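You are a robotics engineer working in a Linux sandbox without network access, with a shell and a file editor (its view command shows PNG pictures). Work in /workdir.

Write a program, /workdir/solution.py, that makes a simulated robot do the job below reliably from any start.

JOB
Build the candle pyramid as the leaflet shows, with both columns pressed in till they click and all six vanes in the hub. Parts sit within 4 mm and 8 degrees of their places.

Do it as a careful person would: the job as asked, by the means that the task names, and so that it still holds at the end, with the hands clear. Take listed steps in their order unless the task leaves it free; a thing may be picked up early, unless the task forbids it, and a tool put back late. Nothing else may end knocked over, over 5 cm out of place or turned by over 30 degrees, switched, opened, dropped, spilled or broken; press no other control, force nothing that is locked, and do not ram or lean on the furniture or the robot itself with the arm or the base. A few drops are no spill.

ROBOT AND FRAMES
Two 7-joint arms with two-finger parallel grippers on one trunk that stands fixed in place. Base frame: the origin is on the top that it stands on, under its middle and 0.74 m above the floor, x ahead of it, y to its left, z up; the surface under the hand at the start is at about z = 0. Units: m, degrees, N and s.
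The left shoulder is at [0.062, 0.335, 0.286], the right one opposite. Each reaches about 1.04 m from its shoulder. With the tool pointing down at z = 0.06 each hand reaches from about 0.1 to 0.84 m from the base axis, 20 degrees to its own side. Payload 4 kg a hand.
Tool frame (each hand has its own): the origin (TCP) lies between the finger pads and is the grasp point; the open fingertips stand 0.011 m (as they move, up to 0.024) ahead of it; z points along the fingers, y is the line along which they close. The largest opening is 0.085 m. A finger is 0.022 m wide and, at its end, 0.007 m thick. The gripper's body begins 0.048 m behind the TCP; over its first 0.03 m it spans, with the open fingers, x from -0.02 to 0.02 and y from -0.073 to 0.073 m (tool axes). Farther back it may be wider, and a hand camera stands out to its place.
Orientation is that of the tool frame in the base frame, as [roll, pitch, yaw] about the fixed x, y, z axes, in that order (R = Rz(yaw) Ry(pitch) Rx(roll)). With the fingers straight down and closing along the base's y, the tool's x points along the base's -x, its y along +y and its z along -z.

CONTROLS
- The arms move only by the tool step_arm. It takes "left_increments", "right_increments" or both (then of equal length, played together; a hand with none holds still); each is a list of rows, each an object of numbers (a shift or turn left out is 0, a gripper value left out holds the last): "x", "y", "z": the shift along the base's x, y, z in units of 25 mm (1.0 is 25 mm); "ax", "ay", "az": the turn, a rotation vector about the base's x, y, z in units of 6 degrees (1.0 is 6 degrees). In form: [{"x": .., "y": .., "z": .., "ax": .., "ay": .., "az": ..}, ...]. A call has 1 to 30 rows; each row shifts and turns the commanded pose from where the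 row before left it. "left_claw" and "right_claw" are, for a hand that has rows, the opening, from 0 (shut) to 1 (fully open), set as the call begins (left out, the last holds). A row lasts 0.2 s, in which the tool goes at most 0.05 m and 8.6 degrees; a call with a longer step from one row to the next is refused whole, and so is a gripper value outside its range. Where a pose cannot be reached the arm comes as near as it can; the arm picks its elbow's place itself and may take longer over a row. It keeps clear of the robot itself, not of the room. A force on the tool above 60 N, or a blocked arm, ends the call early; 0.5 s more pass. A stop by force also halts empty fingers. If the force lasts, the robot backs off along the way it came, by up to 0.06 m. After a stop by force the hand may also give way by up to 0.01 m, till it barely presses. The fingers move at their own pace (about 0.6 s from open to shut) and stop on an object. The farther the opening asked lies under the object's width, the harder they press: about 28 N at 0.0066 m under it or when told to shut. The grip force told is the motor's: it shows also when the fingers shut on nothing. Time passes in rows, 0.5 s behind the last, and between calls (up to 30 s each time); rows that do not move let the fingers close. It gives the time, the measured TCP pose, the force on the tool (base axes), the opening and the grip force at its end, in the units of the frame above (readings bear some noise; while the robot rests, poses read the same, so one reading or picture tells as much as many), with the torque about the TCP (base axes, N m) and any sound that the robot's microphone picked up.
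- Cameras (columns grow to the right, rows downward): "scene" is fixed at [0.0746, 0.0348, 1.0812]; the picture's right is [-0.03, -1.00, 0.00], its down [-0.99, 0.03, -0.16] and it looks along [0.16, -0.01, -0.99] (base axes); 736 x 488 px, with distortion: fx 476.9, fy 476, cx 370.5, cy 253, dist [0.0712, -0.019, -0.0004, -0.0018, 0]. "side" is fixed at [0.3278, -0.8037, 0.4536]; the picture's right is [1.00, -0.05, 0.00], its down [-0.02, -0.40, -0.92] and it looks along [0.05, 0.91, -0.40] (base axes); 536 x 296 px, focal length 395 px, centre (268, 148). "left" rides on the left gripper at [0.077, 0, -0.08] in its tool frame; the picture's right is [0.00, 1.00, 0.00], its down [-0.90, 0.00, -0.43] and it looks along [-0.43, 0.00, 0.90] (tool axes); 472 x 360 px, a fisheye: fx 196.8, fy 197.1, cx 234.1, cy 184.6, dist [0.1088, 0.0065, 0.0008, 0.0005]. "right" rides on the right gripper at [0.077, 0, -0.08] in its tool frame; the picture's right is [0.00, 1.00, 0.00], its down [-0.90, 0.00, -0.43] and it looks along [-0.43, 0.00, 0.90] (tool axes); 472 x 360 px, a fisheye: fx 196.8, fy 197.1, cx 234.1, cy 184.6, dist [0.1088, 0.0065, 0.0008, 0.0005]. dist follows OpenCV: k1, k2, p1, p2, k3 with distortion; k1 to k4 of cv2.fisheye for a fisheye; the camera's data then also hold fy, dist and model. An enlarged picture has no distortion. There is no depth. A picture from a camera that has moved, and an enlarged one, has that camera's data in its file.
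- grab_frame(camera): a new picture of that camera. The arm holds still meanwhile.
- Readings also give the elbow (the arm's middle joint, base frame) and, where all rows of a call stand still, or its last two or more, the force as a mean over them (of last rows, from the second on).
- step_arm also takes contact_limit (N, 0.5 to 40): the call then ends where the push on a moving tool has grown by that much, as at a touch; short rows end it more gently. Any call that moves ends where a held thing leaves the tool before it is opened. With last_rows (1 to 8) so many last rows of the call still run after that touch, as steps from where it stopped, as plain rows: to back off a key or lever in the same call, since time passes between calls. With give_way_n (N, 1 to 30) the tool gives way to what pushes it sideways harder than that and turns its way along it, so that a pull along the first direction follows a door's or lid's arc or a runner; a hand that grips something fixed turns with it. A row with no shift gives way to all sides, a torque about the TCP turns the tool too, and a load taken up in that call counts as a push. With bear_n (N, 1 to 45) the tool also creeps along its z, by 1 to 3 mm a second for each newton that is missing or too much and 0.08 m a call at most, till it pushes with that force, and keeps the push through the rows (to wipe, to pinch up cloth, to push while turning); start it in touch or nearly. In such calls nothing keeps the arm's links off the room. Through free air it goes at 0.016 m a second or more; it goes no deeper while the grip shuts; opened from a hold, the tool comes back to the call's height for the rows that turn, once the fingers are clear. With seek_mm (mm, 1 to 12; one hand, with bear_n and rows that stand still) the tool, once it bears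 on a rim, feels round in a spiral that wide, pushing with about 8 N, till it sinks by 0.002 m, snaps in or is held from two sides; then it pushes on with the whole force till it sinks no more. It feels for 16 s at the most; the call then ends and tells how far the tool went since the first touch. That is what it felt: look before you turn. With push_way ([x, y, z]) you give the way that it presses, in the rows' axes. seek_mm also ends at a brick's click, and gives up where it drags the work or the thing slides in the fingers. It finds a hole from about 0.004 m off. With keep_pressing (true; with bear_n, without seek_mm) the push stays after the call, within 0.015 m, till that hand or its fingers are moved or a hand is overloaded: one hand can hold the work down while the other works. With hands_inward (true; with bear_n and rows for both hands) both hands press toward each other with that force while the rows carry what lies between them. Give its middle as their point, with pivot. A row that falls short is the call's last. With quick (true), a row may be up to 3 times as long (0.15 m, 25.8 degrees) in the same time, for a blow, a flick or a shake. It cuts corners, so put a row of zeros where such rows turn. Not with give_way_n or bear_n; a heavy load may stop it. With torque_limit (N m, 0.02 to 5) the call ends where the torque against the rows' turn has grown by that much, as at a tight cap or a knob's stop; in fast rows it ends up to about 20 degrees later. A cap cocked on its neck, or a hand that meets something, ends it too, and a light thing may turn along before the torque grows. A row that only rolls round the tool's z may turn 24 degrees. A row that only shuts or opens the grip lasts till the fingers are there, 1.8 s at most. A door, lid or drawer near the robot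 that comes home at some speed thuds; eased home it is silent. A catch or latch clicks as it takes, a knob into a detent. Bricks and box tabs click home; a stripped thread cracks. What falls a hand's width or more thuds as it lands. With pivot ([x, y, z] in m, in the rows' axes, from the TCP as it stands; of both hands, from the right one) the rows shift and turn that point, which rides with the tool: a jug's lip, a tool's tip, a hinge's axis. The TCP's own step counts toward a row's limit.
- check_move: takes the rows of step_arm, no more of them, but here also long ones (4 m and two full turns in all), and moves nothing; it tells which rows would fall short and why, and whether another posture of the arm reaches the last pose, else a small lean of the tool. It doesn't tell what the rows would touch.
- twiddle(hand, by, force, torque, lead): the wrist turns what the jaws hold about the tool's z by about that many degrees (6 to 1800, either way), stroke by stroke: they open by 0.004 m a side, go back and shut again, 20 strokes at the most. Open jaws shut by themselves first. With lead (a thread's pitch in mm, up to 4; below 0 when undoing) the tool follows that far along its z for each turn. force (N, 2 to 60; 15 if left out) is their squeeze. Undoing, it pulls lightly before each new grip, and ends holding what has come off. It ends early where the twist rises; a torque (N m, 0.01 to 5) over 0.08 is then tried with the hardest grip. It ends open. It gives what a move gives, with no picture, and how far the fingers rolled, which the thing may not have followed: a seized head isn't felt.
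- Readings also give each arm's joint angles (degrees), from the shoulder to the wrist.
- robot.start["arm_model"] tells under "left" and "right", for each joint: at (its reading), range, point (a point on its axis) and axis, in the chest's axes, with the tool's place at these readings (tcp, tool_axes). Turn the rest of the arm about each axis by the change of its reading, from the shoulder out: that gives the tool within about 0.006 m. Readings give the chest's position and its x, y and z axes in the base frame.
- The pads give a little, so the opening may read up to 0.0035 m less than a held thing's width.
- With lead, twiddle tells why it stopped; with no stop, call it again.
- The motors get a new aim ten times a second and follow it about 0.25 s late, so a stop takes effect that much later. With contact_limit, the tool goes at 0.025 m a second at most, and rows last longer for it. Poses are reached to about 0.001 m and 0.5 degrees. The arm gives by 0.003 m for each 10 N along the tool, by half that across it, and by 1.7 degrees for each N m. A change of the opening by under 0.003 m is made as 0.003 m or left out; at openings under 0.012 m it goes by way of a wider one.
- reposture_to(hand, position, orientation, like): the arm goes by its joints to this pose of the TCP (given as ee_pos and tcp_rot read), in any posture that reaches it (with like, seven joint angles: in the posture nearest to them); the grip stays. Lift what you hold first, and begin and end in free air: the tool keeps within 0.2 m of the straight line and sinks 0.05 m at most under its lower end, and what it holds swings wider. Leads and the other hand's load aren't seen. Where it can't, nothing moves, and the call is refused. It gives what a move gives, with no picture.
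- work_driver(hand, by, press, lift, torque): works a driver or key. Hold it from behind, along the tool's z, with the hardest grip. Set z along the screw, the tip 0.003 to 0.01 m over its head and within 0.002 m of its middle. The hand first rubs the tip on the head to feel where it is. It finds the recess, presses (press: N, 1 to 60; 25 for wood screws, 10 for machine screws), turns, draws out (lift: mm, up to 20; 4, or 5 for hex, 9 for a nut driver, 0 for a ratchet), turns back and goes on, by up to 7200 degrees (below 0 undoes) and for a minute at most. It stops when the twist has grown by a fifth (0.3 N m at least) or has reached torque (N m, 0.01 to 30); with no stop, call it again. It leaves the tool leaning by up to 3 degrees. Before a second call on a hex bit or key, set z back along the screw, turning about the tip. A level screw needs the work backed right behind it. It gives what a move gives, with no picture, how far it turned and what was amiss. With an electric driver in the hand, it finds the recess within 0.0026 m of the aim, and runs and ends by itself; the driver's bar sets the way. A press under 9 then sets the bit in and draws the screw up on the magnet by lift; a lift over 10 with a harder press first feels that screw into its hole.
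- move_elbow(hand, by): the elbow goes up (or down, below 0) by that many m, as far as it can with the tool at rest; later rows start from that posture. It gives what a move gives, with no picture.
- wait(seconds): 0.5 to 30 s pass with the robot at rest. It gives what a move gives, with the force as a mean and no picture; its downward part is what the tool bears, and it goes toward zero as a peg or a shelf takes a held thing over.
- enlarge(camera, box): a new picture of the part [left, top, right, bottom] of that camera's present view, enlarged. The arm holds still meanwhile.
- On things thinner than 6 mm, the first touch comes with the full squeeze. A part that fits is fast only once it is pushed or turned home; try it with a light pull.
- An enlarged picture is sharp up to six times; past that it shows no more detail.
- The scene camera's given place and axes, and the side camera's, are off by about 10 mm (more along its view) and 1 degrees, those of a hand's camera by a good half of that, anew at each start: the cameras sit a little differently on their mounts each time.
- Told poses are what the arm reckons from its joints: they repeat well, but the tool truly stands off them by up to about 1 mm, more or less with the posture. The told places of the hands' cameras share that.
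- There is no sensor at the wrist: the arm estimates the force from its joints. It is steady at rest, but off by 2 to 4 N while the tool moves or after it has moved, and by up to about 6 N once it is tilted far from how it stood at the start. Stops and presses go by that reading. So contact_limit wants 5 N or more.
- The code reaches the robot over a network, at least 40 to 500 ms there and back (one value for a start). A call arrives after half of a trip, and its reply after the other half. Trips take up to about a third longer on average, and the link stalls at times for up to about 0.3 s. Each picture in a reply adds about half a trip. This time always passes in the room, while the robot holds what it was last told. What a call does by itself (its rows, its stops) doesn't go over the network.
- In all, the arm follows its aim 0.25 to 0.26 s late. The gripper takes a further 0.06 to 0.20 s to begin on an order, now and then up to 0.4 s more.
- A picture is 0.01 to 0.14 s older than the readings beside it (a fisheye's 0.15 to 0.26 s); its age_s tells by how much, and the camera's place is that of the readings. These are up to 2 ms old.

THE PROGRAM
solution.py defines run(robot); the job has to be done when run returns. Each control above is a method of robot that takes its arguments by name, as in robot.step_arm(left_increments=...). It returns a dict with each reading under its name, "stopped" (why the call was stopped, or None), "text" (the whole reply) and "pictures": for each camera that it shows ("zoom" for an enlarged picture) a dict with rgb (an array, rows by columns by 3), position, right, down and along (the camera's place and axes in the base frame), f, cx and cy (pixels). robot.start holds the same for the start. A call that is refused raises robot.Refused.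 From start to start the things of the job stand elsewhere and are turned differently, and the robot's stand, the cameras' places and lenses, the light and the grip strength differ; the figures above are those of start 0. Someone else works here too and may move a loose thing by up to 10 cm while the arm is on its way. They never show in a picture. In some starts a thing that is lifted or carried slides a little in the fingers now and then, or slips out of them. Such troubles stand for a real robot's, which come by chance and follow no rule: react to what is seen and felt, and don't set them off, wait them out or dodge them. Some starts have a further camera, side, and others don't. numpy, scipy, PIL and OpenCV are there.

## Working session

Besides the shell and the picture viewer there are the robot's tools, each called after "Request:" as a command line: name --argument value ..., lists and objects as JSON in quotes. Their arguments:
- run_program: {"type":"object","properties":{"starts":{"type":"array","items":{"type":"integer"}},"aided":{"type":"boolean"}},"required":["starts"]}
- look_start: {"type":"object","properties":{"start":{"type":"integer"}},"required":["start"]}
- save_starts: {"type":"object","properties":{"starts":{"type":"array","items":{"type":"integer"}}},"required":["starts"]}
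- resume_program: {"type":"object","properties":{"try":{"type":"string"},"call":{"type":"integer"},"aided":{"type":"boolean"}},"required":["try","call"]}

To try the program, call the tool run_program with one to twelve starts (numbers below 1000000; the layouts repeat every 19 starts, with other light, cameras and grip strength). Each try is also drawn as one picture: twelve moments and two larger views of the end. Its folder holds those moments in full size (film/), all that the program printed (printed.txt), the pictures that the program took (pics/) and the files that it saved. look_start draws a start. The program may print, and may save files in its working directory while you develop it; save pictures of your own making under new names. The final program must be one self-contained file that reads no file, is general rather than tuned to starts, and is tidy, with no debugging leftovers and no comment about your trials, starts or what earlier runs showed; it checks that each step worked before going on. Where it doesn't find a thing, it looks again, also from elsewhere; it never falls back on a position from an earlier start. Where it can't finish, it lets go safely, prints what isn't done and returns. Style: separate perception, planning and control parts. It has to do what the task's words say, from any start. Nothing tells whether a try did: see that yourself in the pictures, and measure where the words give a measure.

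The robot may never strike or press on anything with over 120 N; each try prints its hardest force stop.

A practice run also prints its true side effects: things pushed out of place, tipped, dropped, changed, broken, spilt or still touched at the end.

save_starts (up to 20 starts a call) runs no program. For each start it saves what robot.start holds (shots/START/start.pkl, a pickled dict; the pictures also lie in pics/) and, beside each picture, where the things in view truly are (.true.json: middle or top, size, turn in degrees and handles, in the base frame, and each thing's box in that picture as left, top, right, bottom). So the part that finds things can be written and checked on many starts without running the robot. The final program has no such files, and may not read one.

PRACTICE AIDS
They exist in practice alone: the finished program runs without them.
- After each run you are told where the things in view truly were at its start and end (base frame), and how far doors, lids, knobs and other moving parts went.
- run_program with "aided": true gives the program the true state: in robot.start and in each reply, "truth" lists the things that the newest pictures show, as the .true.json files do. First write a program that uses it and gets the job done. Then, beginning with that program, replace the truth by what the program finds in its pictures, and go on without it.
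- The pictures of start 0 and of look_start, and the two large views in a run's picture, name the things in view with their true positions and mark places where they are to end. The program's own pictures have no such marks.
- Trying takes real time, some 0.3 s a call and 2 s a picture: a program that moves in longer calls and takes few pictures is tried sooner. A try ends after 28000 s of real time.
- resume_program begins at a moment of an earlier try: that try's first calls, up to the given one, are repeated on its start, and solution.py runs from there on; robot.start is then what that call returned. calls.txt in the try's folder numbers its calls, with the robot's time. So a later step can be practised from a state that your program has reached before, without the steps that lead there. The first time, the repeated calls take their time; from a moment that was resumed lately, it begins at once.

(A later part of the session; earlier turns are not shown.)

```bash
cd /workdir && cat src/h_grasp.py src/i_control.py
```

```text
# ======================================================================================================================
# Planning 2: seats, grasps and views
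# ======================================================================================================================

SPINS = {"vane": (0,), "bar": (0, 180)}
ANY_SPIN = range(0, 360, 15)
STEADY_RESTS = {"column": [(0, 90)], "turntable": [(0, 0), (0, 103)], "tree": [(0, 99)], "toadstool": [(0, 81)],
                "candle": [(0, 0), (0, 90)], "bar": [(0, 0)], "knob": [(0, 0), (0, 90)], "hub": [(0, 0), (0, 90)],
                "vane": [(-34, 9)]}


@dataclass(eq=False)
class Seat:
    """Where a part of one of some kinds belongs on its carrier, and how deep it goes in, in metres."""

    kinds: tuple
    carrier: Thing
    place: np.ndarray
    depth: float
    spins: tuple = ANY_SPIN
    part: Thing = None

    @property
    def pose(self):
        return self.carrier.pose @ self.place

    @property
    def guides(self):
        """The things that tell where the seat is."""
        return [self.carrier]

    @property
    def stages(self):
        """The seats that a part passes on its way in, this one last."""
        return [self]

    def mouths(self):
        """The points where the part and the carrier first meet."""
        return carry(self.pose, MOUTHS[self.kinds[0]] * MM)

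    def goals(self):
        return [self.pose @ spin(angle) for angle in self.spins]

    def nearest(self, where):
        """The seated pose that a part comes to from some pose with the least turning."""
        if self.kinds[0] in SPINS:
            return max(self.goals(), key=lambda goal: goal[:3, 0] @ where[:3, 0])
        return pose(self.pose[:3, 3], turn_onto(where[:3, 2], self.pose[:3, 2]) @ where[:3, :3])


@dataclass(eq=False)
class BarSeat(Seat):
    """The cross bar goes over the shaft first, and then over the pins of both columns."""

    columns: list = None
    turntable: Thing = None
    on_shaft: bool = False

    @property
    def pose(self):
        a, b = (carry(column.pose, COLUMN_HEAD * MM * Z) for column in self.columns)
        middle = carry(self.turntable.pose, SHAFT_TOP * MM * Z) - self.depth * Z if self.on_shaft else (a + b) / 2
        return pose(middle, turn(Z, heading(a - b)))

    @property
    def guides(self):
        return [*self.columns, self.turntable]

    @property
    def stages(self):
        return [replace(self, depth=0.012, on_shaft=True), self]

    def mouths(self):
        return carry(self.pose, self.depth * Z + np.outer([0] if self.on_shaft else [-1, 1], COLUMN_REACH * MM * X))


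@dataclass(eq=False)
class Spot:
    """A place on the mat where a part can be put down in one of its resting poses."""

    pose: np.ndarray
    spins: tuple
    depth = 0.0

    @property
    def stages(self):
        return [self]

    def goals(self):
        return [self.pose @ spin(angle) for angle in self.spins]


MOUTHS = {kind: np.array([[0, 0, height]]) for kind, height in (
    ("column", 0), ("turntable", BEARING_DEPTH), ("tree", FIGURE_PEG), ("candle", CUP_DEPTH), ("knob", KNOB_DEPTH),
    ("hub", HUB_DEPTH), ("vane", 0))}


def leaflet_steps(room):
    """The seats of the pyramid, step by step as the leaflet numbers them."""
    (base,), (turntable,), (hub,), columns = (room.all(kind) for kind in ("base", "turntable", "hub", "column"))

    def seats(kinds, carriers, places, depth, **more):
        return [Seat(kinds, carrier, pose(np.array(place[:3]) * MM, turn(Z, sum(place[3:]))), depth * MM, **more)
                for carrier in carriers for place in places]

    return [seats(("column",), [base], [(side * COLUMN_REACH, 0, BASE_TOP) for side in (1, -1)], COLUMN_PEG),
            seats(("turntable",), [base], [(0, 0, BEARING_TOP - BEARING_DEPTH)], BEARING_DEPTH, spins=range(30, 360, 60)),
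            seats(("tree", "toadstool"), [turntable], ring(DISC_REACH, 3, z=DISC_TOP - FIGURE_PEG), FIGURE_PEG),
            seats(("candle",), [base], [(*at, CUP_TOP - CUP_DEPTH) for at in CUPS], CUP_DEPTH),
            [BarSeat(("bar",), base, None, (COLUMN_TOP - COLUMN_HEAD) * MM, SPINS["bar"], None, columns, turntable)],
            seats(("knob",), columns, [(0, 0, COLUMN_TOP - KNOB_DEPTH)], KNOB_DEPTH),
            seats(("hub",), [turntable], [(0, 0, SHAFT_TOP - HUB_DEPTH)], HUB_DEPTH),
            seats(("vane",), [hub], [(*at, 60 * k) for k, at in enumerate(ring(HUB_REACH, 6, z=HUB_TOP))], VANE_PEG,
                  spins=SPINS["vane"])]


@dataclass(eq=False)
class Grasp:
    """The tool's pose in a part's frame, with the part's width there."""

    tool: np.ndarray
    width: float
    cost: float

    @property
    def release(self):
        return max(self.width + 0.007, 0.015)


def grasps(point, width, bites, tilts, side=0.0, roll=0.0, corner=0.0, cost=0.0):
    """Grasps whose fingertips pass a point by some bites, at some tilts; the first of each is liked best.

    Lengths are in mm. Well tilted fingers take the point that far toward their lower corner.
    """
    return [Grasp(pose(np.array(point) * MM, turn(X, roll) @ hand_turn(side, tilt))
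                  @ pose([-corner * MM * np.sign(tilt) * (abs(tilt) > 20), 0, bite * MM - fingertip(width * MM)]),
                  width * MM, cost + 0.8 * abs(tilt - tilts[0]) + 6 * (bites[0] - bite) ** 0.7)
            for bite in bites for tilt in tilts]


def vane_grasps(bites, tilts, roll=0.0, cost=0.0):
    """Grasps on a vane's stem, with the camera on the peg's side or, less liked, on the blade's."""
    width = 7.9 * abs(math.cos(math.radians(roll))) + 9.2 * abs(math.sin(math.radians(roll)))
    return [grasp for side, more in ((180, 0), (0, 30))
            for grasp in grasps((11.5, 0, 4.6), width, bites, tilts, side, roll, cost=cost + more)]


GRASPS = {
    "column": grasps((0, 0, 113), 18, (3, 0), (0, 20, -20, 45)),
    "turntable": grasps((0, 0, 165), 6, (5,), (0, 20, -20)) + grasps((0, 0, 96), 14, (4, 0), (45, 60), cost=60),
    "tree": grasps((0, 0, 17), 21.2, (5, 3), (25, 35, 45), corner=3)
    + grasps((0, 0, 17), 21.2, (3, 1.5), (45, 55, 65), cost=25),
    "toadstool": grasps((0, 0, 27.5), 21.2, (7, 3, 1.5), (25, 35, 45, 55, 65)),
    "candle": grasps((0, 0, 40), 14, (6, 0), (0, 15, -15, 30, 45)),
    "bar": grasps((0, 0, 5), 23.6, (3.2,), (0,)) + grasps((0, 0, 5), 23.6, (1.5,), (12, -12), cost=30),
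    "knob": grasps((0, 0, 7.6), 18.8, (5, 3.5), (0, 12, -12, 30, -30, 45, -45), corner=4.5),
    "hub": grasps((0, 0, 11), 55.6, (6, 2), (0, 15, -15, 30, -30, 45)),
    "vane": vane_grasps((3, 2, 1), (0, 10, -10))}
SHIFTING_GRASPS = {
    "column": grasps((0, 0, 31), 18, (6, 3), (90, 65, 115)),
    "turntable": grasps((0, 0, 100), 14, (5,), (90, 70, 110)),
    "tree": grasps((0, 0, 17), 21.2, (5, 3), (0, 15, -15, -30, 90, 70, 110)),
    "toadstool": grasps((0, 0, 27.5), 21.2, (5, 3), (0, 15, -15, -30, 90, 70, 110, 135, 160)),
    "candle": grasps((0, 0, 30), 14, (5, 3), (90, 70, 110)),
    "bar": [grasp for x in (-45, 45) for grasp in grasps((x, 0, 5), 23.6, (3.2, 1.5), (0, 12, -12))],
    "knob": grasps((0, 0, 7.6), 18.8, (4, 2), (90, 135, 160, 180)),
    "hub": grasps((0, 0, 11), 55.6, (6, 2), (90, 135, 180)),
    "vane": [grasp for roll in (33, 15, 60, -60, 90, -90, 120, -120, 150, -150, 180)
             for grasp in vane_grasps((4, 1.5), (0, 25, -25), roll)]}


@dataclass(eq=False)
class Plan:
    """How a part is taken: by which hand, with which tool pose in the part's frame, and with which opening."""

    part: Thing
    hand: str
    grasp: Grasp
    tool: np.ndarray
    grip: np.ndarray
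    opening: float
    cost: float
    seat: Seat = None


def backed(tool, distance):
    return tool @ pose(-distance * Z)


def pick_path(part, tool):
    """Tool poses from where the fingers are clear of a part to where they grasp it."""
    clear = 0.05 - carry(inverse(tool), part.corners)[:, 2].min()
    return [backed(tool, distance) for distance in (max(clear, 0.045), 0.02, 0.007, 0)]


def seat_path(seat, goal, grip):
    """Tool poses from well above a seat to where the held part sits in it."""
    entry = seat.stages[0].pose[2, 3] + seat.stages[0].depth - seat.pose[2, 3]
    return [shifted(goal @ inverse(grip), height * Z) for height in (entry + 0.07, entry + 0.03, entry, 0.007, 0)]


class Planner:
    """Chooses how to take parts and how to turn them at their seats. Spaces are given for each hand."""

    def __init__(self, spaces):
        self.spaces, self.known = spaces, {}

    def closeness(self, path, opening):
        """A cost that grows as the hand comes near things on a path, without end where it would touch."""
        cost = 0.0
        for tool, worth in zip(path[::-1], (0.5, 1, 1, 1, 1)):
            gap = self.spaces["left"].hand_gap(tool, opening)
            if gap < 0.9 * MM:
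                return math.inf
            cost += worth * (0.06 / gap + 800 * max(0.0, 0.012 - gap))
        return cost

    def cheapest(self, hand, options):
        """The cheapest of some (cost, path, result) when the arm's posture is counted too, as (cost, result)."""
        best = math.inf, None
        for cost, path, result in sorted(options, key=lambda option: option[0]):
            if cost >= best[0]:
                break
            total = cost + self.spaces[hand].posture([path[0], path[-1]])[1]
            if total < best[0]:
                best = total, result
        return best

    def picks(self, part, grasp):
        """The ways to make a grasp, as (cost, path, (tool, grip, opening)). A lying vane rights itself a little."""
        up = part.pose[2, :3]
        level = heading(up) if lean(part.pose) > 20 else 0.0
        roll = math.degrees(math.atan2(up[1], up[2]))
        slants = {-np.clip(roll, -most, most) for most in (0, 7, 14)} if grasp in GRASPS["vane"] else (0,)
        options = []
        for angle, slant in itertools.product(SPINS.get(part.kind, np.array(ANY_SPIN) + level), slants):
            pads = pose(carry(grasp.tool, (fingertip(grasp.width) - 0.003) * Z))
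            tool = spin(angle) @ pads @ pose(rot=turn(X, slant)) @ inverse(pads) @ grasp.tool
            world = part.pose @ tool
            tilt, slope = 180 - lean(world), math.degrees(math.asin(abs(world[2, 1])))
            if tilt < 72 and (slope < 16 or part.kind in SPINS or lean(part.pose) < 45):
                path = pick_path(part, world)
                for spare, cost in ((0.014, 0), (0.008, 12)):
                    cost += self.closeness(path, grasp.width + spare) + 0.3 * slope + 1.5 * abs(slant) + max(0, tilt - 45)
                    if cost < math.inf:
                        options.append((cost, path, (tool, inverse(spin(angle) @ grasp.tool), grasp.width + spare)))
        return options

    def landings(self, seats, grip, opening):
        """The ways to bring a held part to some seats, as (cost, path, (seat, goal))."""
        paths = [(seat_path(seat, goal, grip), (seat, goal)) for seat in seats for goal in seat.goals()]
        options = [(self.closeness(path, opening) + abs(path[0][2, 1]) * 40, path, result)
                   for path, result in paths if lean(path[0]) > 108 and abs(path[0][2, 1]) < 0.65]
        return [option for option in options if option[0] < math.inf]

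    def _landing(self, seats, grasp, hand):
        """The cheapest landing for a grasp, as (cost, (seat, goal))."""
        key = tuple(seats), grasp
            options = self.landings(seats, inverse(grasp.tool), grasp.release)
            self.known[key] = {each: self.cheapest(each, options) for each in HANDS}
        return self.known[key][hand]

    def transfer(self, part, seats, choice=None):
        """The best plan to take a part straight to one of some seats, with some choice of grasps; None if there is none."""
        best = None
        for grasp in sorted(choice or GRASPS[part.kind], key=lambda g: g.cost):
            if best and grasp.cost > best.grasp.cost + min(40.0, best.cost - 80):
                break
            picks = self.picks(part, grasp)
            for hand in HANDS if picks else ():
                taking, pick = self.cheapest(hand, picks)
                landing, place = self._landing(seats, grasp, hand) if pick else (math.inf, None)
                if grasp.cost + taking + landing < (best.cost if best else math.inf):
                    best = Plan(part, hand, grasp, *pick, grasp.cost + taking + landing, place[0])
        return best

    def clearings(self, count=3):
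        """The places on the mat, in easy reach, that are farthest from everything."""
        space = self.spaces["left"]
        places = np.array(list(itertools.product(np.arange(0.2, 0.46, 0.02), np.arange(-0.45, 0.46, 0.02), [0])))
        room = np.minimum(cKDTree(space.points[space.points[:, 2] < 0.25, :2]).query(places[:, :2])[0],
                          np.min([offset - places @ normal - 0.04 for normal, offset in space.walls], 0))
        chosen = []
        for place in places[np.argsort(-np.minimum(room, 0.11) + 0.03 * np.abs(places[:, 1]))]:
            if len(chosen) < count and all(norm(place - other) > 0.1 for other in chosen):
                chosen.append(place)
        return chosen

    def spots(self, kind, rests):
        return [Spot(pose(place + 0.001 * Z, turn(Z, yaw)) @ resting(kind, *rest), SPINS.get(kind, ANY_SPIN))
                for place in self.clearings() for rest in rests for yaw in range(0, 360, 45)]

    def shift(self, part, seats):
        """A plan to put a part down where and how it can be taken to one of some seats; None if there is none."""
        for rest in STEADY_RESTS[part.kind]:
            onward = [(self.transfer(Thing(part.kind, spot.pose), seats), spot) for spot in self.spots(part.kind, [rest])]
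            spots = [spot for _, spot in sorted(((plan.cost, spot) for plan, spot in onward if plan), key=lambda e: e[0])]
            plan = spots and self.transfer(part, spots[:10], GRASPS[part.kind] + SHIFTING_GRASPS[part.kind])
            if plan:
                return plan
        return None


def view_pose(target, side, elevation, distance):
    """The tool pose whose camera looks at a target from a heading and an elevation, past the fingers."""
    rot = hand_turn(side, 64.5 + 16 - elevation)
    return pose(eye_at(target, side, elevation, distance) - rot @ MOUNT[:3, 3], rot)


def eye_at(target, side, elevation, distance):
    return target + turn(Z, side) @ turn(Y, -elevation) @ X * distance


def views_about(side, elevation, distance, sides=(0, 20, -20, 45, -45, 75, -75)):
    """A view and those near it, as (heading, elevation, distance, cost)."""
    return [(side + a, elevation + b, distance + c, 0.7 * abs(a) + 1.5 * abs(b) + 300 * abs(c))
            for a in sides for b in (0, -12, 12) for c in (0, -0.05, 0.05)]


def watch_cost(eye, first_eye, mouths, shown, blockers):
    """How poorly an eye adds to a first one in seeing where some (shape, pose) meet at some points."""
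    cost = 0.0
    for mouth in mouths:
        near = [entry for entry in shown if norm(carry(entry[1], entry[0].skin[::4]) - mouth).min() < 0.02]
        for shape, where in near:
            others = [*blockers, *(entry for entry in shown if entry[1] is not where)]
            cost += 240 * (1 - shape.visible(where, eye, others, mouth, 0.024)) ** 2 / len(near)
        across = abs(math.sin(math.radians(heading(eye - mouth) - heading(first_eye - mouth))))
        cost += 30 * (1 - across) + 3 * max(0.0, 50 - angle_between(eye - mouth, first_eye - mouth))
    return cost / len(mouths)


def watch_views(mouths, first_eye, shown, blockers, within_reach):
    """Views of a joint for the free hand, as (heading, elevation, distance, cost)."""
    target, views = mouths.mean(0), []
    for side, elevation in itertools.product(range(0, 360, 20), (15, 27, 40, 55)):
        distances = [d for d in (0.23, 0.28, 0.34) if within_reach(view_pose(target, side, elevation, d))]
        if distances:
            cost = watch_cost(eye_at(target, side, elevation, distances[0]), first_eye, mouths, shown, blockers)
            views += [(side, elevation, d, cost + 0.5 * abs(elevation - 27) + 250 * (d - 0.23)) for d in distances]
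    return views


# ======================================================================================================================
# Control 1: the robot's calls
# ======================================================================================================================

class Setback(Exception):
    """A step didn't work out; it may be tried anew."""


class Rig:
    """The two arms and their cameras."""

    def __init__(self, robot):
        start = robot.start
        self.robot, self.readings = robot, dict(start)
        self.arms = {hand: Arm(start["arm_model"][hand], np.array(start["chest position"])) for hand in HANDS}
        self.lenses = {hand: inverse(MOUNT) for hand in HANDS}
        self.offsets = {hand: np.zeros(3) for hand in HANDS}
        self.clicks = 0

    def call(self, name, **arguments):
        try:
            reply = getattr(self.robot, name)(**arguments)
        except self.robot.Refused as refusal:
            raise Setback(f"{name} was refused: {refusal}") from refusal
        self.readings.update(reply)
        self.clicks += "click" in reply["text"].lower()
        return reply

    def tool(self, hand):
        rot = Rotation.from_euler("xyz", self.readings[hand + "_tcp_rot"], degrees=True).as_matrix()
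        return pose(self.readings[hand + "_ee_pos"] + self.offsets[hand], rot)

    def joints(self, hand):
        return np.array(self.readings[hand + "_joint angles"], float)

    def opening(self, hand):
        return float(np.clip(self.readings[hand + "_opening"], 0, WIDEST))

    def force(self, hand):
        return np.array(self.readings[hand + "_wrist_force"])

    def camera(self, hand, tool=None):
        return (self.tool(hand) if tool is None else tool) @ inverse(self.lenses[hand])

    @staticmethod
    def _rows(start, end, step):
        """Rows for a straight move that begins and ends gently; step is the longest shift of a row."""
        shift, twist = end[:3, 3] - start[:3, 3], rotation_vector(end[:3, :3] @ start[:3, :3].T)
        length = max(norm(shift) / step, norm(twist) / min(8.0, 2 + 180 * step))
        if length < 1e-3:
            return []
        for count in itertools.count(1):
            shares = np.minimum(np.minimum(np.arange(count) + 1, count - np.arange(count)) / 2.5, 1)
            if shares.sum() >= length:
                whole = np.concatenate([shift / 0.025, twist / 6])
                return [dict(zip(("x", "y", "z", "ax", "ay", "az"), (share * whole).tolist()))
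                        for share in shares / shares.sum()]

    def glide(self, hand, stops, step=0.04, opening=None, **options):
        """Moves in straight lines through some tool poses; gives the reason if the move was stopped."""
        poses = [self.tool(hand), *stops]
        rows = [row for a, b in zip(poses, poses[1:]) for row in self._rows(a, b, step)] + [{}]
        if opening is not None:
            options[hand + "_claw"] = float(np.clip(opening / WIDEST, 0, 1))
        for first in range(0, len(rows), 30):
            stopped = self.call("step_arm", **{hand + "_increments": rows[first:first + 30]}, **options)["stopped"]
            if stopped:
                return stopped
        return None

    def settle(self, hand, goal, step=0.012, within=0.15 * MM):
        """Goes to a pose nearby and makes up for what the arm falls short."""
        for _ in range(4):
            stopped = self.glide(hand, [goal], step)
            if stopped:
                raise Setback(f"the {hand} hand was stopped: {stopped}")
            if norm(difference(goal, self.tool(hand))[:3]) < within:
                return
        if norm(difference(goal, self.tool(hand))[:3]) > within + 0.002:
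            raise Setback(f"the {hand} hand fell short")

    def set_fingers(self, hand, opening):
        self.glide(hand, [], opening=opening)
        return self.opening(hand)

    def take_route(self, hand, steps, step=0.04):
        """Follows the steps of a route and checks that the tool got there."""
        for straight, group in itertools.groupby(steps, lambda s: s.ndim == 2):
            for stops in [list(group)] if straight else group:
                goal = stops[-1] if straight else self.arms[hand].tool(stops)
                stopped = self.glide(hand, stops, step) if straight else self.call(
                    "reposture_to", hand=hand, position=goal[:3, 3].tolist(), like=stops.tolist(),
                    orientation=Rotation.from_matrix(goal[:3, :3]).as_euler("xyz", degrees=True).tolist())["stopped"]
                miss = difference(goal, self.tool(hand))
                if stopped or norm(miss[:3]) > 0.006 or norm(miss[3:]) > math.radians(3):
                    raise Setback(f"the {hand} hand didn't arrive: {stopped or 'it fell short'}")

    def picture(self, hand, box, shift=0.25, twist=0.04):
        """An enlarged picture; its camera may be off by about that shift in mm and that twist."""
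        data = self.call("enlarge", camera=hand, box=[int(round(side)) for side in box])["pictures"]["zoom"]
        chain = [Unknown(np.eye(4), shift, twist), self.lenses[hand], inverse(self.tool(hand))]
        return Picture(data, chain, hand, self.cover(hand))

    def cover(self, hand):
        """The parts of the robot that may stand in the view of a hand's camera, as (shape, pose)."""
        other = other_hand(hand)
        return [(gripper_shape(self.opening(hand), False), self.tool(hand)), (MAST, np.eye(4)),
                (gripper_shape(self.opening(other)), self.tool(other)),
                *((BALL, pose(at)) for at in self.arms[other].balls(self.joints(other))),
                *((PILLAR, pose(arm.shoulder * [1, 1, 0])) for arm in self.arms.values())]

    def picture_of(self, hand, points, margin, **doubt):
        """An enlarged picture that shows some points with a margin round them."""
        seen = carry(inverse(self.camera(hand)), points)
        pixels = fisheye_pixels(seen)
        pad = margin * FISHEYE["focal"][0] / norm(seen).min()
        middle = np.clip((pixels.min(0) + pixels.max(0)) / 2, 60, FISHEYE["size"] - 50)
        half = np.clip((pixels.max(0) - pixels.min(0)) / 2 + pad, 36, 125)
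        half = np.maximum(half, 0.75 * half.max())
        low, high = np.maximum(middle - half, [30, 0]), np.minimum(middle + half, FISHEYE["size"] - [30, 0])
        return self.picture(hand, [*low, *high], **doubt)
```

```bash
cd /workdir && cat src/j_mover.py src/k_scout.py src/l_fitter.py src/m_job.py
```

```text
class Mover:
    """Brings the hands to poses by planned routes, and points their cameras.

    A load is what a hand holds, as points in its tool's frame. A claim is the tool poses that it is about to go to.
    """

    def __init__(self, rig, room):
        self.rig, self.room = rig, room
        self.loads, self.claims = {hand: None for hand in HANDS}, {hand: [] for hand in HANDS}

    def body(self, hand):
        """An arm with its hand and load, where it is and where it is about to be, as clouds."""
        rig, arm, load, clouds = self.rig, self.rig.arms[hand], self.loads[hand], []
        for tool in [rig.tool(hand), *self.claims[hand]]:
            path = arm.follow(rig.joints(hand), line(rig.tool(hand), tool))
            clouds += [(arm.balls(rig.joints(hand) if path is None else path[-1]), Arm.GIRTHS + 0.02),
                       (carry(tool, gripper_shape(rig.opening(hand)).skin), 0.012),
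                       *([] if load is None else [(carry(tool, load), 0.005)])]
        return clouds

    def space(self, hand, but=(), alone=False):
        """What a hand has to keep clear of, leaving out some things; alone leaves out the other arm."""
        clouds = self.room.clouds(*but) + [arm.foot for arm in self.rig.arms.values()]
        clouds += [] if alone else self.body(other_hand(hand))
        return Space(self.rig.arms[hand], self.rig.joints(hand), clouds, self.room.limits())

    def planner(self, *but):
        return Planner({hand: self.space(hand, but, alone=True) for hand in HANDS})

    def _try_route(self, hand, stops, opening=0.0):
        space, alone, load = self.space(hand), self.space(hand, alone=True), self.loads[hand]
        span = max(self.rig.opening(hand), opening)
        if any(space.hand_gap(stop, span) < min(0.01, alone.hand_gap(stop, span)) for stop in stops):
            return False
        floor = 0.025 + max((t.corners[:, 2].max() for t in self.room.things if t.state == LOOSE), default=0)
        route = space.route(stops, span, load, floor)
        if route:
            self.rig.take_route(hand, route, 0.04 if load is None else 0.028)
        return bool(route)

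    def go(self, hand, stops, opening=0.0):
        """Goes to the first stop, so that the others can be reached from there; the other arm makes way if it must."""
        if not self._try_route(hand, stops, opening):
            if not (self.park(other_hand(hand)) and self._try_route(hand, stops, opening)):
                raise Setback(f"the {hand} hand found no free way")

    def park(self, hand):
        """Takes a hand up and out to its own side."""
        side = heading(self.rig.tool(hand)[:3, 0])
        across = (0.16, 0.24) if hand == "left" else (1.15, 1.05)
        space = self.space(hand)
        tools = [pose(self.room.spot(back, left, 0.36), hand_turn(way))
                 for left in across for back in (0.33, 0.42) for way in (side, 0, 180, 90, -90)]
        for tool in sorted(tools, key=lambda t: space.posture([t])[1] + 0.1 * abs(wrap(heading(t[:3, 0]) - side)))[:8]:
            if space.hand_gap(tool, WIDEST) > 0.025 and self._try_route(hand, [tool]):
                return True
        return False

    def within_reach(self, hand):
        """A quick test of whether a hand can stand at a tool pose."""
        space, opening = self.space(hand), self.rig.opening(hand)
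        return lambda tool: space.arm.postures(tool) is not None and space.hand_gap(tool, opening) > 0.025

    def aim(self, hand, target, views):
        """Points a camera at a target from the best that can be reached of some (heading, elevation, distance, cost).

        The other arm makes way if it must, unless it holds something.
        """
        for _ in range(2):
            space, fits, options = self.space(hand), self.within_reach(hand), []
            for *view, cost in sorted(views, key=lambda entry: entry[3]):
                tool = view_pose(target, *view)
                if len(options) > 5 and cost > sorted(options)[2][0] - 10:
                    break
                if fits(tool):
                    options.append((cost + 0.7 * space.posture([tool])[1], len(options), tool))
            if any(cost < math.inf and self._try_route(hand, [tool]) for cost, _, tool in sorted(options)[:6]):
                return True
            if self.loads[other_hand(hand)] is not None or not self.park(other_hand(hand)):
                break
        return False


# ======================================================================================================================
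# Control 2: taking pictures to keep track of the things
# ======================================================================================================================

BOARDS = ("base", "holder", "rack")
OVERVIEWS = (("left", 0.25, 90), ("right", 0.85, -90), ("left", 0.35, 0), ("right", 0.78, 0), ("left", 0.5, 170),
             ("right", 0.65, -170))
PLAY = {"base": ((1.5, 1.5, 0.3), (0.1, 0.1, 1)), "turntable": (0.7, (2, 2, 8)), "column": (0.7, (0.6, 0.6, 0.1)),
        "hub": ((1.5, 1.5, 0.7), (2, 2, 8))}


class Scout:
    """Finds the things, and measures them from close by."""

    def __init__(self, rig, room, mover):
        self.rig, self.room, self.mover, self.mats = rig, room, mover, {}

    def _overview(self, turned_by):
        """Pictures of the whole work top from both hands."""
        pictures = []
        for hand, from_left, side in OVERVIEWS:
            if self.mover.aim(hand, self.room.spot(0.42, from_left), views_about(side + turned_by, 74, 0.46)):
                pictures += [self.rig.picture(hand, [x, y, x + 150, y + 125]) for x in (90, 228) for y in (0, 110)]
        if {picture.hand for picture in pictures} != set(HANDS):
            raise Setback("the cameras found no view of the work top")
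        return pictures

    def _views_of(self, place, radius, views):
        """Pictures of what lies round a place, from some (hand, heading, elevation, distance)."""
        return [self.rig.picture_of(hand, place[None], radius) for hand, *view in views
                if self.mover.aim(hand, place, views_about(*view))]

    def _bounds(self):
        return self.room.spot(0.79, 1.25), self.room.spot(-0.03, -0.04)

    def first_survey(self, turned_by):
        """Finds the boards, calibrates the cameras on them, and then finds the parts, the walls and the clutter."""
        rig, room, pictures = self.rig, self.room, self._overview(turned_by)
        self.mats = {hand: mat_colour([p for p in pictures if p.hand == hand]) for hand in HANDS}
        volume = Volume(pictures, self.mats, *self._bounds(), top=0.025)
        guesses = {kind: proposals[0][1] for kind in BOARDS if (proposals := volume.propose(kind, 3))}
        close = "base" in guesses and self._views_of(guesses["base"][:3, 3], 0.15, [
            (hand, side + turned_by, 55, 0.44) for hand, side in (("right", -110), ("right", -10), ("left", 110), ("left", 10))])
        if not close:
            raise Setback("the base wasn't seen")
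        pictures += close
        boards = [examine(kind, guess, close[-1:] if kind == "base" else pictures, self.mats, (), (14, 14, 0.2), (0.1, 0.1, 5))
                  for kind, guess in guesses.items()]
        lenses, offsets, support = calibrate(pictures, boards)
        if support < 0.6:
            raise Setback("the cameras couldn't be calibrated")
        rig.lenses, rig.offsets = {hand: lens.value for hand, lens in lenses.items()}, offsets
        for board in boards:
            room.enter(board)
        volume = Volume(pictures, self.mats, *self._bounds())
        self._find_lost(volume, pictures)
        room.walls = walls_round(volume.mat())
        feet = [(MAST, np.eye(4)), *((PILLAR, pose(arm.shoulder * [1, 1, 0])) for arm in rig.arms.values())]
        room.clutter = volume.clutter(room.blockers() + feet, room.walls)

    def _find_lost(self, volume, pictures):
        room = self.room
        wanted = collections.Counter(thing.kind for thing in room.kit if thing.state == LOST)
        for found in find_parts(volume, pictures, self.mats, wanted, room.things):
            room.sweep(room.enter(found))

    def _update(self, pictures, low, high):
        """Checks the loose things in a box against some pictures, and looks there for the lost ones."""
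        room = self.room
        for thing in (t for t in room.things if t.state == LOOSE):
            if (low[:2] < thing.middle[:2]).all() and (thing.middle[:2] < high[:2]).all():
                seen = examine(thing.kind, thing.pose, pictures, self.mats, room.blockers(thing), (3, 3, 1), 2, spun=True)
                if seen.score > 0.5:
                    room.move(thing, seen.pose)
                elif seen.score > 0:
                    thing.state = LOST
        self._find_lost(Volume(pictures, self.mats, low, high), pictures)

    def survey(self, turned_by=0.0):
        self._update(self._overview(turned_by), *self._bounds())

    def search(self, place, turned_by=0.0):
        """Looks for lost things round a place on the top."""
        place = place * [1, 1, 0]
        hand = min(HANDS, key=lambda h: abs(norm(self.rig.arms[h].shoulder[:2] - place[:2]) - 0.35))
        pictures = self._views_of(place, 0.17, [(hand, side + turned_by, 66, 0.42) for side in (-120, 0, 120)])
        if len(pictures) > 1:
            self._update(pictures, place - 0.16, place + 0.16)

    def confirm(self, hand, part):
        """Measures a loose part anew from a hand that hovers over it; whether it was there."""
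        shape, picture = part.shape, self.rig.picture_of(hand, part.corners, 0.012)
        place = Unknown(part.pose @ pose(shape.middle), (4, 4, 0.7), (1.5, 1.5, 6))
        sighting = Sighting(picture, shape, [place, pose(-shape.middle)], self.room.blockers(part))
        part.score = fit([sighting], [place], 0.01) * min(1.0, 0.5 + colour_support([sighting], self.mats))
        if part.score > 0.4:
            part.pose = place.value @ pose(-shape.middle)
        return part.score > 0.4

    def watch(self, hand, part, stage):
        """Puts the free hand's camera where it sees how a held part meets its seat; whether that could be done."""
        rig, watcher, mouths = self.rig, other_hand(hand), stage.mouths()
        shown = [(thing.shape, thing.pose) for thing in (part, *stage.guides)]
        blockers = self.room.blockers(*stage.guides) + rig.cover(watcher)[1:]
        first_eye, present = rig.camera(hand)[:3, 3], carry(inverse(rig.camera(watcher)), mouths.mean(0))
        views = watch_views(mouths, first_eye, shown, blockers, self.mover.within_reach(watcher))
        if views and norm(present) < 0.32 and angle_between(present, turn(X, 16) @ Z) < 14:
            if watch_cost(rig.camera(watcher)[:3, 3], first_eye, mouths, shown, blockers) < 25 + min(v[3] for v in views):
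                return True
        return self.mover.aim(watcher, mouths.mean(0), views)

    def measure(self, part, chain, stage, hands, reach):
        """Fits a part and its seat's guides together to new pictures; gives the support of each.

        The part is placed by a chain with one unknown. The first hand is the one that works.
        """
        rig, room, mouths = self.rig, self.room, stage.mouths()
        points = np.vstack([mouths, carry(part.pose, MOUTHS.get(part.kind, np.zeros((1, 3))) * MM)])
        pictures = [rig.picture_of(hand, points, 0.03, shift=shift, twist=twist)
                    for hand, shift, twist in zip(hands, (0.3, 0.8), (0.05, 0.15))]
        places = {guide: Unknown(guide.pose, *PLAY[guide.kind]) for guide in stage.guides}
        own = [Sighting(picture, part.shape, chain, room.blockers(part)) for picture in pictures]
        guides = [Sighting(picture, guide.shape, [place], [*room.blockers(guide, part), (part.shape, part.pose)])
                  for picture in pictures for guide, place in places.items()]
        unknowns = [*(link for link in chain if isinstance(link, Unknown)), *places.values(), *(p.wobble for p in pictures)]
        fit(own + guides, unknowns, reach)
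        supports = support_of(own), support_of(guides)
        if supports[1] > 0.3:
            for guide, place in places.items():
                room.move(guide, place.value)
        return supports


# ======================================================================================================================
# Control 3: taking a part and fitting it
# ======================================================================================================================

class Fitter:
    """One hand's work with one part, as a plan has it. The grip is the part's pose in the tool's frame."""

    def __init__(self, scout, plan):
        self.rig, self.room, self.mover, self.scout = scout.rig, scout.room, scout.mover, scout
        self.plan, self.hand, self.part, self.grip = plan, plan.hand, plan.part, plan.grip

    @property
    def tool(self):
        return self.rig.tool(self.hand)

    @property
    def holds(self):
        return -0.004 < self.rig.opening(self.hand) - self.plan.grasp.width < 0.003

    def _follow(self):
        """Keeps the part's pose with the hand, as long as it is in the fingers."""
        if not self.holds:
            raise Setback(f"the {self.part.kind} isn't in the fingers")
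        self.part.pose = self.tool @ self.grip
        self.mover.loads[self.hand] = carry(self.grip, thinned(self.part.shape.skin, 0.003))

    def pick(self):
        """Hovers over the part, looks at it again, grasps it and lifts it clear."""
        rig, hand, part, plan = self.rig, self.hand, self.part, self.plan
        path = pick_path(part, part.pose @ plan.tool)
        self.mover.go(hand, [path[0], path[-1]], plan.opening)
        rig.set_fingers(hand, plan.opening)
        for _ in range(3):
            if not self.scout.confirm(hand, part):
                part.state = LOST
                raise Setback(f"the {part.kind} isn't where it was")
            planned, path = path, pick_path(part, part.pose @ plan.tool)
            if norm(planned[-1][:3, 3] - path[-1][:3, 3]) < 0.003:
                break
            rig.settle(hand, path[0], within=MM)
        rig.settle(hand, path[0], within=2 * MM)
        rig.glide(hand, [path[2]], 0.005, contact_limit=9)
        if norm(self.tool[:3, 3] - path[2][:3, 3]) > 0.004:
            rig.glide(hand, [path[0]], 0.01)
            part.state = LOST
            raise Setback(f"the fingers met something on their way to the {part.kind}")
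        rig.settle(hand, path[2], 0.004, 0.3 * MM)
        rig.settle(hand, path[3], 0.003, 0.5 * MM)
        part.state = HELD
        rig.set_fingers(hand, 0)
        self._follow()
        rig.glide(hand, [shifted(self.tool, 0.03 * Z)], 0.006)
        self._follow()

    def _measure(self, stage, hands, reach):
        """Measures how the part lies in the fingers, and where its seat is."""
        self._follow()
        pads = pose((fingertip(self.plan.grasp.width) - 0.006) * Z)
        slip = Unknown(pads, (2, 0.3, 2), (1, 5, 1.5))
        own, guides = self.scout.measure(self.part, [self.tool, slip, inverse(pads) @ self.grip], stage, hands, reach)
        if own > 0.25:
            self.grip = slip.value @ inverse(pads) @ self.grip
        self._follow()
        return own > 0.25 and guides > 0.3

    def _tool_at(self, stage, height):
        """The tool's pose when the part stands that high over its seat."""
        return stage.nearest(self.part.pose) @ pose(height * Z) @ inverse(self.grip)

    def _line_up(self, stage):
        """Brings the part just over the mouth of its seat, by what both cameras see."""
        self.rig.settle(self.hand, self._tool_at(stage, stage.depth + 0.012), within=MM)
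        self._follow()
        self.mover.claims[self.hand] = [self._tool_at(stage, height) for height in (0, stage.depth + 0.07)]
        hands = [self.hand, other_hand(self.hand)][:1 + self.scout.watch(self.hand, self.part, stage)]
        self.mover.claims[self.hand] = []
        for look, reach in enumerate((0.006, 0.002, 0.002, 0.002)):
            if not self._measure(stage, hands, reach):
                raise Setback(f"the {self.part.kind} and its seat weren't seen well")
            goal = self._tool_at(stage, stage.depth + 0.003)
            miss = carry(goal @ self.grip, np.zeros(3)) - self.part.pose[:3, 3]
            self.rig.settle(self.hand, goal, 0.004)
            self._follow()
            if look and norm(miss[:2]) < 0.5 * MM:
                break
        return hands

    def _height(self, stage):
        """How high the held part stands over its seat."""
        self._follow()
        return carry(inverse(stage.pose), self.part.pose[:3, 3])[2]

    def _lower(self, stage):
        """Lowers the part gently into its seat; how far it has stayed over it."""
        goal = self._tool_at(stage, 0)
        for limit in (6, 8, 12):
            self.rig.glide(self.hand, [goal], 0.0012, contact_limit=limit)
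            if self._height(stage) < 0.8 * MM:
                break
        return self._height(stage)

    def _click(self, stage):
        """Presses the part home, harder and harder till it clicks."""
        way = (-stage.pose[:3, 2]).tolist()
        for force in (20, 33, 45):
            if self.rig.clicks == self.clicks:
                self.rig.glide(self.hand, [], bear_n=force, push_way=way)
        return self.rig.clicks > self.clicks

    def insert(self, seats):
        """Takes the held part to the best of some seats and puts it in; gives that seat and the hands that watched."""
        rig, hand, planner = self.rig, self.hand, self.mover.planner()
        _, landing = planner.cheapest(hand, planner.landings(seats, self.grip, self.plan.grasp.release))
        if landing is None:
            raise Setback(f"the {self.part.kind} can't be brought to its seat as it is held")
        seat, goal = landing
        path = seat_path(seat, goal, self.grip)
        self.mover.go(hand, [path[0], path[-1]])
        self._measure(seat.stages[0], [hand], 0.012)
        self.clicks = rig.clicks
        for stage in seat.stages:
            for _ in range(3):
                hands = self._line_up(stage)
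                if self._lower(stage) < stage.depth - 0.003:
                    break
            else:
                raise Setback(f"the {self.part.kind} didn't go in")
        if self.part.kind == "column":
            self._click(seat)
        return seat, hands

    def let_go(self):
        """Opens the fingers and draws them up till they are clear."""
        rig, hand, part = self.rig, self.hand, self.part
        self._follow()
        rig.set_fingers(hand, self.plan.grasp.release)
        self.mover.loads[hand], part.state = None, LOOSE
        tips = carry(self.tool, gripper_shape(rig.opening(hand)).corners)[:, 2].min()
        rig.glide(hand, [shifted(self.tool, (part.corners[:, 2].max() + 0.02 - tips) * Z)], 0.008)

    def check(self, seat, hands):
        """Looks whether the part sits in its seat, and books it there if it does."""
        part = self.part
        place = Unknown(part.pose, 1.5, (3, 3, 4))
        own, guides = self.scout.measure(part, [place], seat, hands, 0.003)
        part.pose = place.value
        off = difference(seat.nearest(part.pose), part.pose)
        if own < 0.25 or norm(off[:3]) > 0.03 or math.degrees(norm(off[3:])) > 6:
            part.state = LOST
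            raise Setback(f"the {part.kind} doesn't sit in its seat")
        part.state, part.carrier, seat.part = FITTED, seat.carrier, part


# ======================================================================================================================
# The job
# ======================================================================================================================

class Job:
    """Goes through the leaflet's steps."""

    def __init__(self, robot):
        self.rig = Rig(robot)
        self.room = Room(find_walls(robot.start["pictures"]["scene"]))
        self.mover = Mover(self.rig, self.room)
        self.scout = Scout(self.rig, self.room, self.mover)
        self.steps = leaflet_steps(self.room)

    def choose(self, seats):
        """A plan for one of the parts that belong in some seats: to fit it, or else to put it down better."""
        parts = sorted((part for part in self.room.all(*seats[0].kinds) if part.state == LOOSE), key=lambda p: -lean(p.pose))
        for way in (Planner.transfer, Planner.shift):
            for part in parts:
                plan = way(self.mover.planner(part), part, seats)
                if plan:
                    return plan
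        raise Setback(f"no {' or '.join(seats[0].kinds)} can be taken")

    def fit_one(self, seats):
        fitter = Fitter(self.scout, self.choose(seats))
        fitter.pick()
        seat, hands = fitter.insert(seats)
        fitter.let_go()
        fitter.check(seat, hands)

    def build(self):
        for seats in self.steps:
            while open_seats := [seat for seat in seats if seat.part is None]:
                self.fit_one(open_seats)


def run(robot):
    job = Job(robot)
    job.scout.first_survey(0)
    job.build()
```

```bash
cd /workdir && cat dev/build.py dev/devbase.py dev/trace.py dev/ed.py dev/p1.py; ls runs; ls start0/pics
```

```text
import sys,glob
src=''.join(open(f).read() for f in sorted(glob.glob('/workdir/src/*.py')))
for f in sys.argv[1:]: src+='\n\n'+open('/workdir/dev/'+f).read()
compile(src,'s','exec'); open('/workdir/solution.py','w').write(src); print(len(src.split('\n')),'lines')
import pickle, time, json, traceback
np.set_printoptions(precision=3,suppress=True,linewidth=220)
LOG=[]; CALLS=[0]
_call=Rig.call
def call(self,name,**a):
    CALLS[0]+=1
    r=_call(self,name,**a)
    ex=[l for l in r['text'].split('\n') if l and not l.startswith(('left_','right_','t:','chest','left joints','right joints','stops so far'))]
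    if name!='enlarge' and (ex or r['stopped']): print('  >> call',CALLS[0],name,'t=%.0f'%self.readings['t'],r['stopped'],ex)
    if name=='enlarge':
        p=dict(r['pictures']['zoom']); p['rgb']=cv2.imencode('.png',p['rgb'])[1]
        p.update(hand=a['camera'],box=a['box'],T={h:self.tool(h) for h in HANDS},q={h:self.joints(h) for h in HANDS},opening={h:self.opening(h) for h in HANDS},t=self.readings['t'],call=CALLS[0],lens=self.lenses[a['camera']],offsets=dict(self.offsets),tag=TAG[0])
        LOG.append(p)
    return r
Rig.call=call
TAG=['']
def dd(a,b): return (difference(a,b)*[1e3,1e3,1e3,57.3,57.3,57.3]).round(2)
_out=[None]
def print(*a,**k):
    if _out[0] is None: _out[0]=open('dev.txt','w')
    _out[0].write(' '.join(str(x) for x in a)+'\n'); _out[0].flush()
import copy, os
def mm(v): return (np.asarray(v)*1e3).round(1)
def wrapm(cls,name,after=None,before=None):
    f=getattr(cls,name)
    def g(self,*a,**k):
        c=before(self,*a,**k) if before else None
        r=f(self,*a,**k)
        if after: after(self,r,c,*a,**k)
        return r
    setattr(cls,name,g)
VERB=[2]
def T(rig): return 't%.0f c%d'%(rig.readings['t'],CALLS[0])
wrapm(Job,'choose',lambda s,p,c,*a:print('\nPLAN',T(s.rig),p.part.kind,mm(p.part.middle),'lean %.0f'%lean(p.part.pose),p.hand,'cost %.0f/%.0f'%(p.grasp.cost,p.cost),'tilt %.0f side %.0f'%(180-lean(p.part.pose@p.tool),heading((p.part.pose@p.tool)[:3,0])),'cpu %.1f'%(time.process_time()-c)),lambda s,*a:time.process_time())
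wrapm(Scout,'confirm',lambda s,r,c,h,p:print(' confirm %.2f'%p.score,mm(p.middle-c[0]),'%.1f'%np.degrees(norm(difference(c[1],p.pose)[3:])),'pic',len(LOG)-1),lambda s,h,p:(TAG.__setitem__(0,'confirm'),p.middle,p.pose)[1:])
def a_meas(s,r,c,part,chain,stage,hands,reach):
    P=through(chain); off=dd(stage.nearest(P),P)
    print(' meas',''.join(h[0] for h in hands),'sup %.2f %.2f'%r,'part',dd(c[0],P).round(1),'guide',dd(c[1],stage.pose).round(1),'off',mm(P[:3,3]-stage.pose[:3,3]),'pic',len(LOG)-len(hands))
    for p in LOG[-len(hands):]: p['shown']=[(part.kind,P)]+[(g.kind,g.pose) for g in stage.guides]; p['others']=[(t.kind,t.pose) for t in s.room.things if t is not part and t not in stage.guides]
wrapm(Scout,'measure',a_meas,lambda s,part,chain,stage,*a:(TAG.__setitem__(0,'meas'),through(chain),stage.pose)[1:])
def a_watch(s,r,c,hand,part,stage):
    d=s.rig.camera(other_hand(hand))[:3,3]-stage.mouths().mean(0); print(' watch',r,T(s.rig),'side %.0f (own %.0f) elev %.0f dist %.2f cpu %.1f'%(heading(d),heading(s.rig.tool(hand)[:3,0]),90-angle_between(d,Z),norm(d),time.process_time()-c))
wrapm(Scout,'watch',a_watch,lambda s,*a:time.process_time())
wrapm(Fitter,'pick',lambda s,r,c:print(' picked',T(s.rig),'opening',mm(s.rig.opening(s.hand))))
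wrapm(Fitter,'_lower',lambda s,r,c,st:print(' lower',T(s.rig),'left',mm(r),'side',mm(s.part.pose[:3,3]-st.pose[:3,3])[:2],'F',s.rig.force(s.hand)))
wrapm(Fitter,'_click',lambda s,r,c,st:print(' click',r,T(s.rig),'left',mm(s._height(st)),'F',s.rig.force(s.hand)))
wrapm(Mover,'park',lambda s,r,c,h:print(' park',h,r,T(s.rig)))
def a_glide(s,r,c,hand,stops,step=.04,*a,**k):
    if VERB[0]>2 and stops and step<.02: print('    glide',mm(stops[-1][:3,3]-c[:3,3]),'miss',mm(s.tool(hand)[:3,3]-stops[-1][:3,3]),'%.2f'%np.degrees(norm(difference(stops[-1],s.tool(hand))[3:])),'F',s.force(hand))
wrapm(Rig,'glide',a_glide,lambda s,hand,*a,**k:s.tool(hand))
def a_survey(s,r,c,*a):
    print('SURVEY',T(s.rig),'lost',[t.kind for t in s.room.kit if t.state==LOST],' '.join('%s%.0f'%(t.kind[:2],100*t.score) for t in s.room.things),'cpu %.0f'%time.process_time())
for n in('first_survey','survey','search'): wrapm(Scout,n,a_survey,lambda s,*a:TAG.__setitem__(0,'survey'))
def state(job):
    """the world model, for resuming"""
    pack=lambda t:None if t is None else job.room.kit.index(t)
    return dict(kit=[(t.pose,t.score,t.state,pack(t.carrier)) for t in job.room.kit],walls=job.room.walls,clutter=job.room.clutter,lenses=job.rig.lenses,offsets=job.rig.offsets,mats=job.scout.mats,seats=[[pack(s.part) for s in g] for g in job.steps],readings={k:v for k,v in job.rig.readings.items() if k!='pictures'},call=CALLS[0])
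def restore(job,S):
    kit=job.room.kit
    for t,(p,sc,st,c) in zip(kit,S['kit']): t.pose,t.score,t.state,t.carrier=p,sc,st,None if c is None else kit[c]
    job.room.walls,job.room.clutter,job.rig.lenses,job.rig.offsets,job.scout.mats=S['walls'],S['clutter'],S['lenses'],S['offsets'],S['mats']
    for g,ps in zip(job.steps,S['seats']):
        for s,p in zip(g,ps): s.part=None if p is None else kit[p]
    CALLS[0]=S['call']
def b_fit(s,*a):
    os.makedirs('st',exist_ok=True); S=state(s); S['clutter']=S['clutter'].astype(np.float32); pickle.dump(S,open('st/%d.pkl'%CALLS[0],'wb')); flush()
def flush():
    os.makedirs('lg',exist_ok=True)
    for i,p in enumerate(LOG):
        if p is not None: pickle.dump(p,open('lg/%d.pkl'%i,'wb')); LOG[i]=None
wrapm(Job,'fit_one',None,b_fit)
RESUME=None
if os.path.exists('/workdir/dev/resume.txt'): RESUME=open('/workdir/dev/resume.txt').read().split()
_run=run
def run(robot):
    t0=time.time()
    try:
        if RESUME:
            S=pickle.load(open(f'/workdir/runs/{RESUME[0]}/st/{RESUME[1]}.pkl','rb')); robot.start={**S['readings'],**robot.start}
            globals()['find_walls']=lambda d:S['walls']; robot.start['pictures']={'scene':None}
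            Scout.first_survey=lambda s,*a:None
            _init=Job.__init__
            def init(s,r): _init(s,r); restore(s,S)
            Job.__init__=init
        _run(robot)
    except Exception: print(traceback.format_exc())
    flush(); print('END real %.0f cpu %.0f calls %d'%(time.time()-t0,time.process_time(),CALLS[0]))
def sub(f,a,b):
    f='/workdir/'+f; s=open(f).read(); assert s.count(a)==1,(f,s.count(a),a); open(f,'w').write(s.replace(a,b))
def cut(f,a,b,new):
    """replace from the start of a up to (not including) b"""
    f='/workdir/'+f; s=open(f).read(); i=s.index(a); j=s.index(b,i) if b else len(s); open(f,'w').write(s[:i]+new+s[j:])
"""offline: plan every step from the logged surveys"""
from lg import *
st=pickle.load(open('/workdir/shots/0/start.pkl','rb'))
class R: start=st
for k in map(int,sys.argv[1:]):
    things,cl,W=pickle.load(open(f'/tmp/room{k}.pkl','rb'))
    R.start=pickle.load(open(f'/workdir/shots/{k}/start.pkl','rb')); job=Job(R); room=job.room; room.walls=W; room.clutter=cl
    for t in things: room.enter(Thing(*t))
    print('--',k)
    for seats in job.steps:
        out=[]
        while o:=[s for s in seats if s.part is None]:
            t=time.time()
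            if 'tree' in o[0].kinds:
                tt=o[0].carrier; a=heading(carry(inverse(tt.carrier.pose),o[0].pose[:3,3])); room.move(tt,tt.pose@spin(wrap(90-a,180)))
            try: p=job.choose(o)
            except Setback as e:
                part=[x for x in room.all(*o[0].kinds) if x.state==LOOSE][0]; out.append('NONE %s %s lean %.0f'%(part.kind,part.middle,lean(part.pose))); s=o[0]
            else:
                part,s=p.part,p.seat
                if isinstance(s,Spot): out.append('SHIFT %s %s l%.0f %s (%.0fs)'%(part.kind[:4],part.middle[:2],lean(part.pose),p.hand[0],time.time()-t)); part.pose=s.pose; continue
                out.append('%s %s %.0f/%.0f t%.0f (%.0fs)'%(part.kind[:4],p.hand[0],p.grasp.cost,p.cost,180-lean(part.pose@p.tool),time.time()-t))
            part.pose=s.goals()[0]; part.state,part.carrier,s.part=FITTED,s.carrier,part
        print('  ',' | '.join(out))
002_start1
003_start0
004_start0
005_start0
006_start0
007_start0
008_start0
008_start1
008_start2
008_start3
009_start10
009_start11
009_start16
009_start18
009_start2
009_start5
009_start6
009_start8
010_start2
011_start10
011_start11
011_start16
011_start18
011_start5
011_start6
011_start8
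000_left.json
000_left.png
000_right.json
000_right.png
000_scene.json
000_scene.png
000_side.json
000_side.png
```

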